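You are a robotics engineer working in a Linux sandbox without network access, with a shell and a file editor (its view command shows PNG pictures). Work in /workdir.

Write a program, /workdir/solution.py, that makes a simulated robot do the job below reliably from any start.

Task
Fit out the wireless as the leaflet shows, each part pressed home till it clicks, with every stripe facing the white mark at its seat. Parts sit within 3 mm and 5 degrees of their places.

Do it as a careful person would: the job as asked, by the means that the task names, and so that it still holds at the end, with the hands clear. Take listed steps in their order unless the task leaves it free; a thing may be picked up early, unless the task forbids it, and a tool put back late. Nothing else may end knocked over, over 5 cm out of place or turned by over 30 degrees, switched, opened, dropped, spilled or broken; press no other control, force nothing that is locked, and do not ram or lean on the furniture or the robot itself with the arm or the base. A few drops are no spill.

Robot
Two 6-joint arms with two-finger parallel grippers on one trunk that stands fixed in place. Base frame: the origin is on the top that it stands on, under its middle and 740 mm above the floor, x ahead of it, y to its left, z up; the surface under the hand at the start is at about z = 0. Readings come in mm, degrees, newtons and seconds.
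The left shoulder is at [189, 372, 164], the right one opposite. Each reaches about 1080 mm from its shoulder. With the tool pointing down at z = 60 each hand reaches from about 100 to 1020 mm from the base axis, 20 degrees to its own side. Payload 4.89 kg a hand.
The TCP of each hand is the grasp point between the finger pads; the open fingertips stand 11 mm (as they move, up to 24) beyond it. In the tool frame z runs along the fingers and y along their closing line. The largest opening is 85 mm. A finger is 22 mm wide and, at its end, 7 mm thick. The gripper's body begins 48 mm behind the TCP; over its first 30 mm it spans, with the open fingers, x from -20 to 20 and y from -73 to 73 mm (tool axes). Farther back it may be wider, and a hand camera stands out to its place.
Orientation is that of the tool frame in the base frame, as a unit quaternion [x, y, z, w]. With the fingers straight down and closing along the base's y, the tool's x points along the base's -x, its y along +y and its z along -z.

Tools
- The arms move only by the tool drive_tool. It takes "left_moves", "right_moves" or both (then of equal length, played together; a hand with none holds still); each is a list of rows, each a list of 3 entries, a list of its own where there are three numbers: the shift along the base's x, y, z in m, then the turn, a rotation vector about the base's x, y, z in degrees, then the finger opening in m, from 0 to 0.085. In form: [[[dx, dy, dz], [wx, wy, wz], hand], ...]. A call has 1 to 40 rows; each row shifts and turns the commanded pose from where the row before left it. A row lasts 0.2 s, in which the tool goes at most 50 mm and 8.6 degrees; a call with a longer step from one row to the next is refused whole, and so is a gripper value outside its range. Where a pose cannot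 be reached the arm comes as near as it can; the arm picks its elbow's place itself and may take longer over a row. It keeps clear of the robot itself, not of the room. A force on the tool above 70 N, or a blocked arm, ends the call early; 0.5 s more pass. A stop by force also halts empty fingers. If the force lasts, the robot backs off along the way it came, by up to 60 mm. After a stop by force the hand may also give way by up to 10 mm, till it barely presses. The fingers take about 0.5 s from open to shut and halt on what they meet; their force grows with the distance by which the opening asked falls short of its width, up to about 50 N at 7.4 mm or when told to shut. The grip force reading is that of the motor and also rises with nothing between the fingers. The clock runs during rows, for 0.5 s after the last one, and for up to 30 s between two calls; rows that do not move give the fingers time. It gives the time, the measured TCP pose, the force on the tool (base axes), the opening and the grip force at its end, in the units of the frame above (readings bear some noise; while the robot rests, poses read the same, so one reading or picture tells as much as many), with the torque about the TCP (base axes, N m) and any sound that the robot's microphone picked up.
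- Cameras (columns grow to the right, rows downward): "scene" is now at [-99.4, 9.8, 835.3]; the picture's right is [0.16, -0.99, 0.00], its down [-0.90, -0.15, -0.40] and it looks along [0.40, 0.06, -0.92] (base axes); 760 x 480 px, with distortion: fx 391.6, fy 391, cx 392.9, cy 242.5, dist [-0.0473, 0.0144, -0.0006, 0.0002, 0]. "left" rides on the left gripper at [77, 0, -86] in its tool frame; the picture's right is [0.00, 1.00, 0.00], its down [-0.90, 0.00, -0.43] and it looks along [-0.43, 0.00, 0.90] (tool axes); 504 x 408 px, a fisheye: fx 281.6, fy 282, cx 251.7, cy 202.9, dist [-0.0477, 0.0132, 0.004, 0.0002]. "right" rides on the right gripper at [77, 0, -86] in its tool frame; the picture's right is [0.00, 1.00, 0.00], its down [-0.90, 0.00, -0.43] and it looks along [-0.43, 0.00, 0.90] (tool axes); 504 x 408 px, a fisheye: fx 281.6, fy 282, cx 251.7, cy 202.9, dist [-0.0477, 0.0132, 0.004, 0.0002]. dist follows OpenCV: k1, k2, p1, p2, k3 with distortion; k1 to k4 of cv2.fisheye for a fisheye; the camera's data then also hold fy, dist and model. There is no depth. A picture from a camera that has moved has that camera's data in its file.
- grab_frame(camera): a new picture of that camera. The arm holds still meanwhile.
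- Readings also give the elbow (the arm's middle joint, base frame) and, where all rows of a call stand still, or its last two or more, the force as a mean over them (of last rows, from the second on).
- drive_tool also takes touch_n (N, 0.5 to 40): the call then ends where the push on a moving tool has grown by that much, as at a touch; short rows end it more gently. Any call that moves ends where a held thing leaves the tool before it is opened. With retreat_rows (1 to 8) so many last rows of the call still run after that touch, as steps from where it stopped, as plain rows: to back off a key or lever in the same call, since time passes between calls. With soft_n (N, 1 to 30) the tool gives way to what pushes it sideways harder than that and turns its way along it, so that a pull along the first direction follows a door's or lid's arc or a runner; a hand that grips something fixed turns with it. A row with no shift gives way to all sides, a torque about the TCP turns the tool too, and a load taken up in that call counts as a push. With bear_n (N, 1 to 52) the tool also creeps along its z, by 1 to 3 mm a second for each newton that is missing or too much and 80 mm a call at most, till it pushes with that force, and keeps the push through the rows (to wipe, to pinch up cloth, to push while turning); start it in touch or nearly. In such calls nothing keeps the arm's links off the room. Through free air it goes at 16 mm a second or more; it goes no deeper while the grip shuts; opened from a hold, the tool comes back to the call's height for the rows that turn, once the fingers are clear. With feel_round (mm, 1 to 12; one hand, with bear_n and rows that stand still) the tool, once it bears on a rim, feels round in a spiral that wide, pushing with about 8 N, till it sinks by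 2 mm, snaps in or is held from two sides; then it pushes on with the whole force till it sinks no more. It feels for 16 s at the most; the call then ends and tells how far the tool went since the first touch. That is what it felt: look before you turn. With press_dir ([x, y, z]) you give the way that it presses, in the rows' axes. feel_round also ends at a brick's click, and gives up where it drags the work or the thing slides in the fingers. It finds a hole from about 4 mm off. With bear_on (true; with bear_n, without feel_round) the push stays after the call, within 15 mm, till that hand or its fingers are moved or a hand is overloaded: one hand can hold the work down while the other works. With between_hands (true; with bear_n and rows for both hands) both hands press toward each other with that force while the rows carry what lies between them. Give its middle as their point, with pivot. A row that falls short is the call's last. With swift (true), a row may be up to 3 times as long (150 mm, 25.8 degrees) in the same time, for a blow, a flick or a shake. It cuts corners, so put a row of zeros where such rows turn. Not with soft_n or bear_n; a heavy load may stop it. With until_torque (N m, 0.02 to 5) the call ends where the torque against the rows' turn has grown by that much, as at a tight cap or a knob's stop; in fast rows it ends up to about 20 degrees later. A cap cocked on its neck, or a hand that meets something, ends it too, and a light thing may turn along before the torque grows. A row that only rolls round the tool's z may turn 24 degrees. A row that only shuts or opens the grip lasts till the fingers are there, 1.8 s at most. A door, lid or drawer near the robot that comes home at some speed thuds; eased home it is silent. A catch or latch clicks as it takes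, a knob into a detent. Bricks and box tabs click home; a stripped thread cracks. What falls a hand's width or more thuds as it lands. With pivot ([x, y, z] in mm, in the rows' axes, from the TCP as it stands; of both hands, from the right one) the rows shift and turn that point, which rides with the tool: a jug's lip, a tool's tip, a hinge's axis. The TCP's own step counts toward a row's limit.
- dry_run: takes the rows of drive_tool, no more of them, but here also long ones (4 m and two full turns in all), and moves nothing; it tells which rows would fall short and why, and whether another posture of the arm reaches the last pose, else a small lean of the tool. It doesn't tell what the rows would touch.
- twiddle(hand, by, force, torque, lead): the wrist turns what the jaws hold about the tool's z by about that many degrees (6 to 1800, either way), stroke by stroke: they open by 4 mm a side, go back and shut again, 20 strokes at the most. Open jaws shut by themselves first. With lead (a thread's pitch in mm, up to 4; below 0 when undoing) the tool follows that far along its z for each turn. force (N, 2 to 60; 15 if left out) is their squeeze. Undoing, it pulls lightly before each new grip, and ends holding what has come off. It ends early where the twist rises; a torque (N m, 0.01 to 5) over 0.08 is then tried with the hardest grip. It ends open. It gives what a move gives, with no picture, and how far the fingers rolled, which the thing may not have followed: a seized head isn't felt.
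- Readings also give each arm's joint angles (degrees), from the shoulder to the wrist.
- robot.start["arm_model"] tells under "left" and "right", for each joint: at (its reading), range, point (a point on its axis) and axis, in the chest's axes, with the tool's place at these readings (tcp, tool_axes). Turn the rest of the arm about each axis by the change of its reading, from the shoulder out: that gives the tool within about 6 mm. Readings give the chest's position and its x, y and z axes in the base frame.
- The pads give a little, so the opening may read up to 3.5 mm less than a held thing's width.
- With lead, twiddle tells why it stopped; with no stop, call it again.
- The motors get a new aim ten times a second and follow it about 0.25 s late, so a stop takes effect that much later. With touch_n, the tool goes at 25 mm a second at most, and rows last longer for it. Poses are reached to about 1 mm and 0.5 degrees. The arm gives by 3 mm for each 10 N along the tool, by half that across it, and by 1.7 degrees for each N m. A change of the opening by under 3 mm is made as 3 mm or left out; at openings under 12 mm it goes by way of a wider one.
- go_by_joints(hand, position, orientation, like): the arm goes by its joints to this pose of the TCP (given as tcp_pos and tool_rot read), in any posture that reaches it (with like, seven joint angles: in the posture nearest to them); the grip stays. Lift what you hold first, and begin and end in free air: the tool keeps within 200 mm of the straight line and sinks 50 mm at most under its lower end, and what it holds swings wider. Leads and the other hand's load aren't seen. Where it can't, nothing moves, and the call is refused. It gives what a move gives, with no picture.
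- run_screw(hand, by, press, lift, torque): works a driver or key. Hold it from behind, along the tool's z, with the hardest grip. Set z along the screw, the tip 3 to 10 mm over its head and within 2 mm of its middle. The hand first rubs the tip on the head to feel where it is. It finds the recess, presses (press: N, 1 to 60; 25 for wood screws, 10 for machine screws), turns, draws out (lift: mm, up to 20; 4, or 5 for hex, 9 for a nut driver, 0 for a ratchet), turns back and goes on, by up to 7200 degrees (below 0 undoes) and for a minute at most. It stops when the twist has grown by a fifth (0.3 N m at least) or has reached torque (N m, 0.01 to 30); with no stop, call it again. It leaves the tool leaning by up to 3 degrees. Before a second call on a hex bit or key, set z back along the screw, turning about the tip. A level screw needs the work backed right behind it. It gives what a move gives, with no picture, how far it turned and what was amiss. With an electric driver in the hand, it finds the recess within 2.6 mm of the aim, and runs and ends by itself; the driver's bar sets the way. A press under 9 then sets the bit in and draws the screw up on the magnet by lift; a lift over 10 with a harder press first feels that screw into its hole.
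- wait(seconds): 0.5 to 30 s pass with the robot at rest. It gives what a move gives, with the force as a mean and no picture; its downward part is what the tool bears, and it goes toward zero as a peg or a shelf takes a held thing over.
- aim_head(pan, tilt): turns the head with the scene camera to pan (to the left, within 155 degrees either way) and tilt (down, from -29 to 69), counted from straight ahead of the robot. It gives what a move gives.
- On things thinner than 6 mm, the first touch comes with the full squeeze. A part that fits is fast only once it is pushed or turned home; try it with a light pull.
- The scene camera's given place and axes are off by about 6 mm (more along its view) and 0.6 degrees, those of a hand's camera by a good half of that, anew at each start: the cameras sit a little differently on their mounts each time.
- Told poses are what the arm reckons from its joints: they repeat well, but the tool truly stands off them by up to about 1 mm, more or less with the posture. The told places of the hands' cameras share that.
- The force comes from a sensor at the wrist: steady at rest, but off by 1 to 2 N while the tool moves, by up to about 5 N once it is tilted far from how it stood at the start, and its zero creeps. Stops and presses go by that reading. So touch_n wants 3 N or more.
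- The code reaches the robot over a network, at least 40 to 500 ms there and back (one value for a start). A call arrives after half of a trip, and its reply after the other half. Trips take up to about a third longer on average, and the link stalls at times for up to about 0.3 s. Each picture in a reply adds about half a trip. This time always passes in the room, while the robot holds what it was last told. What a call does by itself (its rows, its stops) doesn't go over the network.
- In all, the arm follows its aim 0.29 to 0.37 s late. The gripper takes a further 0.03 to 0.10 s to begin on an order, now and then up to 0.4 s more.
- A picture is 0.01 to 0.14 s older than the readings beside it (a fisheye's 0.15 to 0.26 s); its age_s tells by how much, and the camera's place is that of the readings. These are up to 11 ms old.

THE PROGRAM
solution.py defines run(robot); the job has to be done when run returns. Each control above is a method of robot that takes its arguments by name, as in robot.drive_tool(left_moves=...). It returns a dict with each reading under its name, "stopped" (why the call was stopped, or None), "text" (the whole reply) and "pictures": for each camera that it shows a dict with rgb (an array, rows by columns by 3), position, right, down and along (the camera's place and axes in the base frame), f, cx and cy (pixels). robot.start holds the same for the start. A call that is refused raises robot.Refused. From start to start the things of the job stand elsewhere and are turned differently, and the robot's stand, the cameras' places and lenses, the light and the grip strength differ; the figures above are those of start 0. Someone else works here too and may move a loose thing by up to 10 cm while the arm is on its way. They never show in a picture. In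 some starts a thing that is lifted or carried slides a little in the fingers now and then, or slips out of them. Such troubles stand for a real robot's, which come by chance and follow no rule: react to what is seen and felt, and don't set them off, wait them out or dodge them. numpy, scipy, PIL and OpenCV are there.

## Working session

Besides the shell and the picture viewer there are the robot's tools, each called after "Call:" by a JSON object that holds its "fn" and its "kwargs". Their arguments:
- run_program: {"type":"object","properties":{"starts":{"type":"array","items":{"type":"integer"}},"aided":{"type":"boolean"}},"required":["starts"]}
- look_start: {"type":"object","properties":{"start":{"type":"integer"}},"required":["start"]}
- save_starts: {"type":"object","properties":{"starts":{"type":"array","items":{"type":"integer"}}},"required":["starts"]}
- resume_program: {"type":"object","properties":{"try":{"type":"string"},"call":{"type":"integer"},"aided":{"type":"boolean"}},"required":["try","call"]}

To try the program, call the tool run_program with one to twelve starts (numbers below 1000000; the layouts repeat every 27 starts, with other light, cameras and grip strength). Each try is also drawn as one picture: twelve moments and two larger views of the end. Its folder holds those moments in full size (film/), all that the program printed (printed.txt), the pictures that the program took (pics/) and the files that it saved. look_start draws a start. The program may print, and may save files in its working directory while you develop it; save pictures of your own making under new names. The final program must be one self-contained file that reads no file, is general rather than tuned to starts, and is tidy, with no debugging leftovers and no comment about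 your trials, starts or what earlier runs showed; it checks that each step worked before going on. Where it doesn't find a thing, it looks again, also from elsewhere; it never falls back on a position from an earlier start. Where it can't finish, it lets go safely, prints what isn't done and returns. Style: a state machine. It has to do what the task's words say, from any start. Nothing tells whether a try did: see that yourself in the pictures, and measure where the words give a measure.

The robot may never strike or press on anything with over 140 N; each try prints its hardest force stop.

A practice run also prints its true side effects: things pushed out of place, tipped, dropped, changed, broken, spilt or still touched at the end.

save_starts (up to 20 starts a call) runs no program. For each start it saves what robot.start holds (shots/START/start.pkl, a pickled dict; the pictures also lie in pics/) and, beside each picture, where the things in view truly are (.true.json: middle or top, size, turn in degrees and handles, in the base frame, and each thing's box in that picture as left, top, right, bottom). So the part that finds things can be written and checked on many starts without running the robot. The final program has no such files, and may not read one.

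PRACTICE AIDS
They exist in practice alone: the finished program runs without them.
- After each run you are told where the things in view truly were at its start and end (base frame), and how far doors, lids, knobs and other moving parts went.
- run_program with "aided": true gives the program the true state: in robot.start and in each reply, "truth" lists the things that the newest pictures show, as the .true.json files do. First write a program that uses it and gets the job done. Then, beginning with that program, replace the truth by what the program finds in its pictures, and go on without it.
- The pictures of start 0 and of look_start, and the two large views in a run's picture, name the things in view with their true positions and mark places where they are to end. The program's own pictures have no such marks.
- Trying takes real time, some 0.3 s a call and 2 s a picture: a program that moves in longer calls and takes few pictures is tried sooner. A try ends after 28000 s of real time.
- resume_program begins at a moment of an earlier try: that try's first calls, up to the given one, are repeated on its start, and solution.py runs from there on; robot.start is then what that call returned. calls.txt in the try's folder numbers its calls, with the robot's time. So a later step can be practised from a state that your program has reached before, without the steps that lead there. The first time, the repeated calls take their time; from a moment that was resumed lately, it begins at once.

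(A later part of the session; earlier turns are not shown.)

View /workdir/v/a.png

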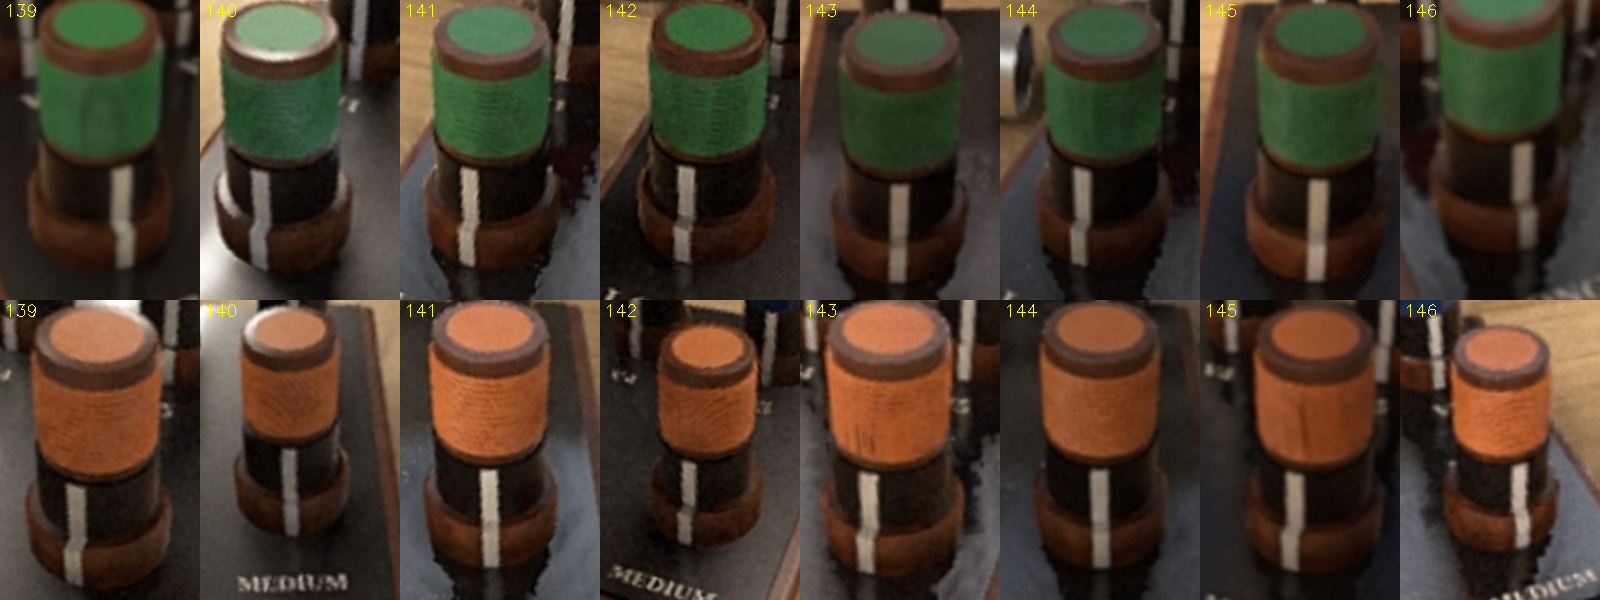

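Call:
{"fn": "run_program", "kwargs": {"starts": [147,148,149,150,151,152,153,154]}}

```text
start 147: the program ran to its end; ended at 1272 s after 612 calls; force stops 0; side effects: none; picture: runs/038_start147/film.png
truly, at the start (base frame, mm): wireless case middle [320.0, 20.0, 33.0], turned -88.0 degrees; red valve middle [176.0, 42.0, 15.0], turned 103.0 degrees; gold valve middle [185.0, 331.0, 15.0], turned -33.0 degrees; grey valve middle [170.0, 107.0, 18.0], turned -43.0 degrees; clear valve middle [453.0, -254.0, 19.0], turned -140.0 degrees; blue valve middle [356.0, -400.0, 17.0], turned 27.0 degrees; green coil middle [318.0, 536.0, 15.0], turned -131.0 degrees; screening can middle [360.0, 259.0, 22.0], turned -53.0 degrees; orange coil middle [478.0, 13.0, 15.0], turned 120.0 degrees; screening can middle [362.0, -315.0, 22.0], turned -59.0 degrees; fluted knob middle [452.0, 396.0, 9.0], turned 129.0 degrees; fluted knob middle [127.0, -171.0, 9.0], turned -99.0 degrees; tuning dial middle [534.0, -430.0, 11.0], turned 6.0 degrees; wireless leaflet middle [625.0, 35.0, 133.0], turned -90.0 degrees; coffer lid middle [645.0, -425.0, 59.0], turned to -0.0 degrees (shut 0.0, open 100.0); spares coffer middle [646.0, -425.0, 28.0], turned -84.0 degrees
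truly, at the end (base frame, mm): wireless case middle [320.0, 20.0, 33.0], turned -88.0 degrees; red valve middle [367.0, 142.0, 97.0], turned -87.0 degrees; gold valve middle [369.0, 82.0, 101.0], turned -86.0 degrees; grey valve middle [372.0, 22.0, 104.0], turned -88.0 degrees; clear valve middle [374.0, -38.0, 107.0], turned -88.0 degrees; blue valve middle [376.0, -98.0, 102.0], turned -88.0 degrees; screening can middle [275.0, 139.0, 88.0], turned 42.0 degrees; screening can middle [284.0, -101.0, 88.0], turned 82.0 degrees; fluted knob middle [277.0, -41.0, 63.0], turned 82.0 degrees; fluted knob middle [272.0, 78.0, 63.0], turned -115.0 degrees; tuning dial middle [280.0, 19.0, 65.0], turned -88.0 degrees; short valve rack middle [266.0, -265.0, 11.0], turned -90.0 degrees; wireless leaflet middle [625.0, 35.0, 133.0], turned -90.0 degrees
truly, parts that move: coffer lid turns from 0 (shut) to 100 (open) degrees: -0 at the start, -0 to -0 on the way, -0 at the end
grasp: a part slipped out of the left hand

start 148: the program ran to its end; ended at 1634 s after 749 calls; force stops 0; side effects: none; picture: runs/038_start148/film.png
truly, at the start (base frame, mm): wireless case middle [336.0, -65.0, 33.0], turned -90.0 degrees; red valve middle [392.0, 320.0, 15.0], turned -157.0 degrees; gold valve middle [165.0, 34.0, 15.0], turned -117.0 degrees; grey valve middle [454.0, 266.0, 18.0], turned 58.0 degrees; clear valve middle [495.0, -494.0, 19.0], turned 154.0 degrees; blue valve middle [248.0, -519.0, 17.0], turned 91.0 degrees; green coil middle [342.0, 199.0, 15.0], turned -76.0 degrees; screening can middle [407.0, 148.0, 22.0], turned 96.0 degrees; orange coil middle [347.0, -546.0, 15.0], turned 163.0 degrees; screening can middle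 [150.0, -122.0, 22.0], turned 86.0 degrees; fluted knob middle [474.0, 57.0, 9.0], turned 155.0 degrees; fluted knob middle [445.0, -300.0, 9.0], turned 103.0 degrees; tuning dial middle [380.0, -307.0, 11.0], turned -157.0 degrees; wireless leaflet middle [630.0, -48.0, 133.0], turned -91.0 degrees; coffer lid middle [645.0, -525.0, 59.0], turned to -0.0 degrees (shut 0.0, open 100.0); spares coffer middle [646.0, -525.0, 28.0], turned -84.0 degrees
truly, at the end (base frame, mm): wireless case middle [336.0, -64.0, 33.0], turned -90.0 degrees; red valve middle [388.0, 56.0, 97.0], turned -91.0 degrees; gold valve middle [388.0, -4.0, 101.0], turned -89.0 degrees; grey valve middle [388.0, -64.0, 104.0], turned -90.0 degrees; clear valve middle [488.0, 290.0, 19.0], turned -28.0 degrees; blue valve middle [388.0, -184.0, 102.0], turned -90.0 degrees; screening can middle [296.0, 56.0, 88.0], turned -60.0 degrees; screening can middle [296.0, -184.0, 88.0], turned -152.0 degrees; fluted knob middle [291.0, -4.0, 63.0], turned -175.0 degrees; fluted knob middle [291.0, -124.0, 63.0], turned 177.0 degrees; tuning dial middle [296.0, -64.0, 65.0], turned -90.0 degrees; short valve rack middle [266.0, -365.0, 11.0], turned -90.0 degrees
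truly, parts that move: coffer lid turns from 0 (shut) to 100 (open) degrees: -0 at the start, -0 to -0 on the way, -0 at the end
pass_to_top: the clear valve is not plainly seen in the hand
pass_to_top: the hands touched
pass_to_top: the hands touched
pass_to_top: the hands touched
pass_to_top: the hands touched
pass_to_top: the hands touched
pass_to_top: the hands touched
pass_to_top: the hands touched
pass_to_top: the hands touched
pass_to_top: the hands touched
pass_to_top: the hands touched
Not done: clear valve at V4

start 149: the program ran to its end; ended at 1337 s after 634 calls; force stops 0; side effects: none; picture: runs/038_start149/film.png
truly, at the start (base frame, mm): wireless case middle [336.0, 135.0, 33.0], turned -90.0 degrees; red valve middle [186.0, 504.0, 15.0], turned -43.0 degrees; gold valve middle [184.0, 346.0, 15.0], turned -69.0 degrees; grey valve middle [183.0, 282.0, 18.0], turned 169.0 degrees; clear valve middle [315.0, -350.0, 19.0], turned 43.0 degrees; blue valve middle [467.0, -9.0, 17.0], turned 158.0 degrees; green coil middle [272.0, 602.0, 15.0], turned -142.0 degrees; screening can middle [356.0, 496.0, 22.0], turned 168.0 degrees; orange coil middle [359.0, -232.0, 15.0], turned -164.0 degrees; screening can middle [396.0, -132.0, 22.0], turned 128.0 degrees; fluted knob middle [419.0, 583.0, 9.0], turned -63.0 degrees; fluted knob middle [496.0, -213.0, 9.0], turned -6.0 degrees; tuning dial middle [150.0, -273.0, 11.0], turned -7.0 degrees; wireless leaflet middle [625.0, 135.0, 133.0], turned -90.0 degrees; short valve rack middle [266.0, -165.0, 11.0], turned -90.0 degrees; stall preserve middle [491.0, 1026.0, 53.0], turned -91.0 degrees
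truly, at the end (base frame, mm): wireless case middle [336.0, 135.0, 33.0], turned -90.0 degrees; red valve middle [388.0, 255.0, 97.0], turned -90.0 degrees; gold valve middle [388.0, 195.0, 101.0], turned -90.0 degrees; grey valve middle [388.0, 135.0, 104.0], turned -90.0 degrees; clear valve middle [387.0, 75.0, 107.0], turned -90.0 degrees; blue valve middle [387.0, 15.0, 102.0], turned -90.0 degrees; screening can middle [296.0, 255.0, 88.0], turned 110.0 degrees; screening can middle [295.0, 15.0, 88.0], turned -40.0 degrees; fluted knob middle [291.0, 195.0, 63.0], turned 165.0 degrees; fluted knob middle [290.0, 75.0, 63.0], turned 40.0 degrees; tuning dial middle [296.0, 135.0, 65.0], turned -90.0 degrees; long valve rack middle [266.0, 450.0, 11.0], turned -90.0 degrees
truly, parts that move: coffer lid turns from 0 (shut) to 100 (open) degrees: -0 at the start, -0 to -0 on the way, -0 at the end
pass_to_top: the hands can't meet
pass_to_top: the can is not plainly seen in the hand

start 150: the program ran to its end; ended at 2166 s after 831 calls; force stops 0; side effects: none; picture: runs/038_start150/film.png
truly, at the start (base frame, mm): wireless case middle [336.0, -165.0, 33.0], turned -90.0 degrees; red valve middle [337.0, 258.0, 15.0], turned -169.0 degrees; gold valve middle [342.0, 134.0, 15.0], turned -14.0 degrees; grey valve middle [117.0, 287.0, 18.0], turned -171.0 degrees; clear valve middle [307.0, -620.0, 19.0], turned 45.0 degrees; blue valve middle [167.0, -518.0, 17.0], turned -95.0 degrees; green coil middle [116.0, 197.0, 15.0], turned 167.0 degrees; screening can middle [444.0, 126.0, 22.0], turned 73.0 degrees; orange coil middle [158.0, -220.0, 15.0], turned 120.0 degrees; screening can middle [510.0, -432.0, 22.0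], turned -162.0 degrees; fluted knob middle [449.0, 40.0, 9.0], turned -56.0 degrees; fluted knob middle [428.0, -398.0, 9.0], turned -153.0 degrees; tuning dial middle [508.0, -529.0, 11.0], turned -123.0 degrees; wireless leaflet middle [614.0, -160.0, 133.0], turned -95.0 degrees; coffer lid middle [646.0, -625.0, 59.0], turned to -0.0 degrees (shut 0.0, open 100.0); spares coffer middle [646.0, -625.0, 28.0], turned -84.0 degrees
truly, at the end (base frame, mm): wireless case middle [336.0, -165.0, 33.0], turned -90.0 degrees; red valve middle [388.0, -45.0, 97.0], turned -90.0 degrees; gold valve middle [388.0, -105.0, 101.0], turned -89.0 degrees; grey valve middle [388.0, -165.0, 104.0], turned -90.0 degrees; clear valve middle [388.0, -225.0, 107.0], turned -91.0 degrees; blue valve middle [388.0, -285.0, 102.0], turned -90.0 degrees; screening can middle [296.0, -45.0, 88.0], turned 10.0 degrees; screening can middle [296.0, -285.0, 88.0], turned 79.0 degrees; fluted knob middle [291.0, -105.0, 63.0], turned -40.0 degrees; fluted knob middle [291.0, -225.0, 63.0], turned -112.0 degrees; tuning dial middle [310.0, -352.0, 17.0], turned -86.0 degrees; wireless leaflet middle [614.0, -160.0, 133.0], turned -95.0 degrees; short valve rack middle [265.0, -463.0, 11.0], turned -97.0 degrees
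truly, parts that move: coffer lid turns from 0 (shut) to 100 (open) degrees: -0 at the start, -0 to -0 on the way, -0 at the end
come_over_seat: a part slipped out of the right hand
approach: no grip on the dial
approach: no grip on the dial
approach: no grip on the dial
approach: no grip on the dial
approach: no grip on the dial
search: the dial was not found
approach: no grip on the dial
approach: no grip on the dial
approach: no grip on the dial
approach: no grip on the dial
Not done: dial at its shaft

start 151: the program ran to its end; ended at 1309 s after 575 calls; force stops 0; side effects: none; picture: runs/038_start151/film.png
truly, at the start (base frame, mm): wireless case middle [286.0, -115.0, 33.0], turned -90.0 degrees; red valve middle [277.0, 369.0, 15.0], turned 100.0 degrees; gold valve middle [149.0, 60.0, 15.0], turned -75.0 degrees; grey valve middle [11.0, 194.0, 18.0], turned 156.0 degrees; clear valve middle [452.0, -514.0, 19.0], turned 113.0 degrees; blue valve middle [256.0, -585.0, 17.0], turned -104.0 degrees; green coil middle [437.0, -36.0, 15.0], turned 60.0 degrees; screening can middle [50.0, 266.0, 22.0], turned -13.0 degrees; orange coil middle [331.0, -445.0, 15.0], turned 113.0 degrees; screening can middle [405.0, -339.0, 22.0], turned 52.0 degrees; fluted knob middle [393.0, 223.0, 9.0], turned -15.0 degrees; fluted knob middle [348.0, -630.0, 9.0], turned 148.0 degrees; tuning dial middle [58.0, -177.0, 11.0], turned -126.0 degrees; coffer lid middle [595.0, -575.0, 59.0], turned to -0.0 degrees (shut 0.0, open 100.0); wireless leaflet middle [575.0, -115.0, 133.0], turned -90.0 degrees; spares coffer middle [596.0, -575.0, 28.0], turned -84.0 degrees
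truly, at the end (base frame, mm): wireless case middle [286.0, -115.0, 33.0], turned -90.0 degrees; red valve middle [338.0, 5.0, 97.0], turned -90.0 degrees; gold valve middle [338.0, -55.0, 101.0], turned -89.0 degrees; grey valve middle [338.0, -115.0, 104.0], turned -90.0 degrees; clear valve middle [338.0, -175.0, 107.0], turned -90.0 degrees; blue valve middle [338.0, -235.0, 102.0], turned -90.0 degrees; screening can middle [246.0, 5.0, 88.0], turned -80.0 degrees; screening can middle [246.0, -235.0, 88.0], turned 1.0 degrees; fluted knob middle [241.0, -55.0, 63.0], turned -42.0 degrees; fluted knob middle [241.0, -175.0, 63.0], turned -175.0 degrees; tuning dial middle [246.0, -115.0, 65.0], turned -89.0 degrees; wireless leaflet middle [575.0, -115.0, 133.0], turned -90.0 degrees; long valve rack middle [216.0, 200.0, 11.0], turned -90.0 degrees
truly, parts that move: coffer lid turns from 0 (shut) to 100 (open) degrees: -0 at the start, -0 to -0 on the way, -0 at the end

start 152: the program ran to its end; ended at 1395 s after 661 calls; force stops 0; side effects: none; picture: runs/038_start152/film.png
truly, at the start (base frame, mm): wireless case middle [336.0, -65.0, 33.0], turned -90.0 degrees; red valve middle [130.0, 17.0, 15.0], turned -104.0 degrees; gold valve middle [491.0, 95.0, 15.0], turned 36.0 degrees; grey valve middle [442.0, 281.0, 18.0], turned -84.0 degrees; clear valve middle [467.0, -489.0, 19.0], turned -105.0 degrees; blue valve middle [498.0, -56.0, 17.0], turned 21.0 degrees; green coil middle [141.0, -48.0, 16.0], turned 25.0 degrees; screening can middle [133.0, 156.0, 22.0], turned -118.0 degrees; orange coil middle [504.0, -368.0, 15.0], turned 162.0 degrees; screening can middle [377.0, -295.0, 22.0], turned 31.0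 degrees; fluted knob middle [398.0, 181.0, 9.0], turned -97.0 degrees; fluted knob middle [213.0, -487.0, 9.0], turned 10.0 degrees; tuning dial middle [106.0, -246.0, 11.0], turned 155.0 degrees; wireless leaflet middle [625.0, -65.0, 133.0], turned -90.0 degrees; short valve rack middle [266.0, -365.0, 11.0], turned -90.0 degrees; coffer lid middle [645.0, -525.0, 59.0], turned to -0.0 degrees (shut 0.0, open 100.0)
truly, at the end (base frame, mm): wireless case middle [336.0, -65.0, 33.0], turned -90.0 degrees; red valve middle [388.0, 55.0, 97.0], turned -90.0 degrees; gold valve middle [388.0, -5.0, 101.0], turned -90.0 degrees; grey valve middle [388.0, -65.0, 104.0], turned -90.0 degrees; clear valve middle [388.0, -125.0, 107.0], turned -89.0 degrees; blue valve middle [388.0, -185.0, 102.0], turned -90.0 degrees; screening can middle [296.0, 55.0, 88.0], turned -60.0 degrees; screening can middle [296.0, -185.0, 88.0], turned -111.0 degrees; fluted knob middle [291.0, -5.0, 63.0], turned -108.0 degrees; fluted knob middle [291.0, -125.0, 63.0], turned 23.0 degrees; tuning dial middle [296.0, -65.0, 65.0], turned -90.0 degrees; wireless leaflet middle [625.0, -65.0, 133.0], turned -90.0 degrees
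truly, parts that move: coffer lid turns from 0 (shut) to 100 (open) degrees: -0 at the start, -0 to -0 on the way, -0 at the end
measure: a part slipped out of the right hand
grasp: the fingers missed the knob

start 153: the program ran to its end; ended at 1296 s after 648 calls; force stops 0; side effects: none; picture: runs/038_start153/film.png
truly, at the start (base frame, mm): wireless case middle [261.0, -31.0, 33.0], turned 9.0 degrees; red valve middle [444.0, 117.0, 15.0], turned -138.0 degrees; gold valve middle [414.0, 367.0, 15.0], turned 143.0 degrees; grey valve middle [463.0, 226.0, 18.0], turned 28.0 degrees; clear valve middle [338.0, -197.0, 19.0], turned 28.0 degrees; blue valve middle [477.0, -472.0, 17.0], turned -169.0 degrees; green coil middle [115.0, 151.0, 15.0], turned 8.0 degrees; screening can middle [376.0, 229.0, 22.0], turned 179.0 degrees; orange coil middle [136.0, -238.0, 15.0], turned -141.0 degrees; screening can middle [456.0, -243.0, 22.0], turned -111.0 degrees; fluted knob middle [454.0, 291.0, 9.0], turned -35.0 degrees; fluted knob middle [409.0, -369.0, 9.0], turned -28.0 degrees; tuning dial middle [548.0, -304.0, 11.0], turned 46.0 degrees; wireless leaflet middle [618.0, 38.0, 133.0], turned -94.0 degrees; coffer lid middle [645.0, -475.0, 59.0], turned to -0.0 degrees (shut 0.0, open 100.0); spares coffer middle [646.0, -475.0, 28.0], turned -84.0 degrees
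truly, at the end (base frame, mm): wireless case middle [227.0, 10.0, 33.0], turned 11.0 degrees; red valve middle [99.0, 37.0, 97.0], turned 12.0 degrees; gold valve middle [157.0, 49.0, 101.0], turned 11.0 degrees; grey valve middle [216.0, 61.0, 104.0], turned 11.0 degrees; clear valve middle [275.0, 73.0, 107.0], turned 11.0 degrees; blue valve middle [334.0, 85.0, 102.0], turned 11.0 degrees; screening can middle [117.0, -53.0, 88.0], turned 172.0 degrees; screening can middle [352.0, -5.0, 88.0], turned -9.0 degrees; fluted knob middle [294.0, -22.0, 63.0], turned -35.0 degrees; fluted knob middle [177.0, -46.0, 63.0], turned 38.0 degrees; tuning dial middle [234.0, -29.0, 65.0], turned 12.0 degrees; wireless leaflet middle [618.0, 38.0, 133.0], turned -94.0 degrees
truly, parts that move: coffer lid turns from 0 (shut) to 100 (open) degrees: -0 at the start, -0 to -0 on the way, -0 at the end

start 154: the program ran to its end; ended at 1235 s after 579 calls; force stops 0; side effects: none; picture: runs/038_start154/film.png
truly, at the start (base frame, mm): wireless case middle [336.0, -65.0, 33.0], turned -90.0 degrees; red valve middle [469.0, 29.0, 15.0], turned -45.0 degrees; gold valve middle [174.0, -95.0, 15.0], turned 141.0 degrees; grey valve middle [188.0, 167.0, 18.0], turned 74.0 degrees; clear valve middle [285.0, -499.0, 19.0], turned 0.0 degrees; blue valve middle [473.0, -158.0, 17.0], turned -147.0 degrees; green coil middle [465.0, 195.0, 15.0], turned 7.0 degrees; screening can middle [359.0, 164.0, 22.0], turned -30.0 degrees; orange coil middle [160.0, -253.0, 15.0], turned -118.0 degrees; screening can middle [474.0, -54.0, 22.0], turned -9.0 degrees; fluted knob middle [407.0, 356.0, 9.0], turned 154.0 degrees; fluted knob middle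 [102.0, -97.0, 9.0], turned 150.0 degrees; tuning dial middle [446.0, -275.0, 11.0], turned -40.0 degrees; wireless leaflet middle [629.0, -58.0, 133.0], turned -91.0 degrees; long valve rack middle [266.0, 250.0, 11.0], turned -90.0 degrees; coffer lid middle [645.0, -525.0, 59.0], turned to -0.0 degrees (shut 0.0, open 100.0)
truly, at the end (base frame, mm): wireless case middle [334.0, -65.0, 33.0], turned -90.0 degrees; red valve middle [387.0, 55.0, 97.0], turned -91.0 degrees; gold valve middle [386.0, -5.0, 101.0], turned -90.0 degrees; grey valve middle [386.0, -65.0, 104.0], turned -90.0 degrees; clear valve middle [385.0, -125.0, 107.0], turned -91.0 degrees; blue valve middle [385.0, -185.0, 102.0], turned -92.0 degrees; screening can middle [295.0, 55.0, 88.0], turned -1.0 degrees; screening can middle [293.0, -185.0, 88.0], turned 70.0 degrees; fluted knob middle [288.0, -125.0, 63.0], turned 99.0 degrees; fluted knob middle [289.0, -5.0, 63.0], turned 91.0 degrees; tuning dial middle [294.0, -65.0, 65.0], turned -89.0 degrees; wireless leaflet middle [629.0, -58.0, 133.0], turned -91.0 degrees; short valve rack middle [266.0, -365.0, 11.0], turned -90.0 degrees
truly, parts that move: coffer lid turns from 0 (shut) to 100 (open) degrees: -0 at the start, -0 to -0 on the way, -0 at the end
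```

```bash
cd /workdir && wc -l src/* && ls runs | tail -20
```

```text
   113 src/a_base.py
   199 src/c_arm.py
   130 src/d_camera.py
   377 src/e_motion.py
   114 src/f_sight.py
   100 src/g_case.py
   326 src/h_parts.py
   244 src/i_bench.py
    61 src/ia_fallen.py
   205 src/j_grips.py
   158 src/k_lookout.py
   225 src/l_hands.py
   588 src/m_job.py
  2840 total
036_start135
036_start136
036_start137
036_start138
037_start139
037_start140
037_start141
037_start142
037_start143
037_start144
037_start145
037_start146
038_start147
038_start148
038_start149
038_start150
038_start151
038_start152
038_start153
038_start154
```

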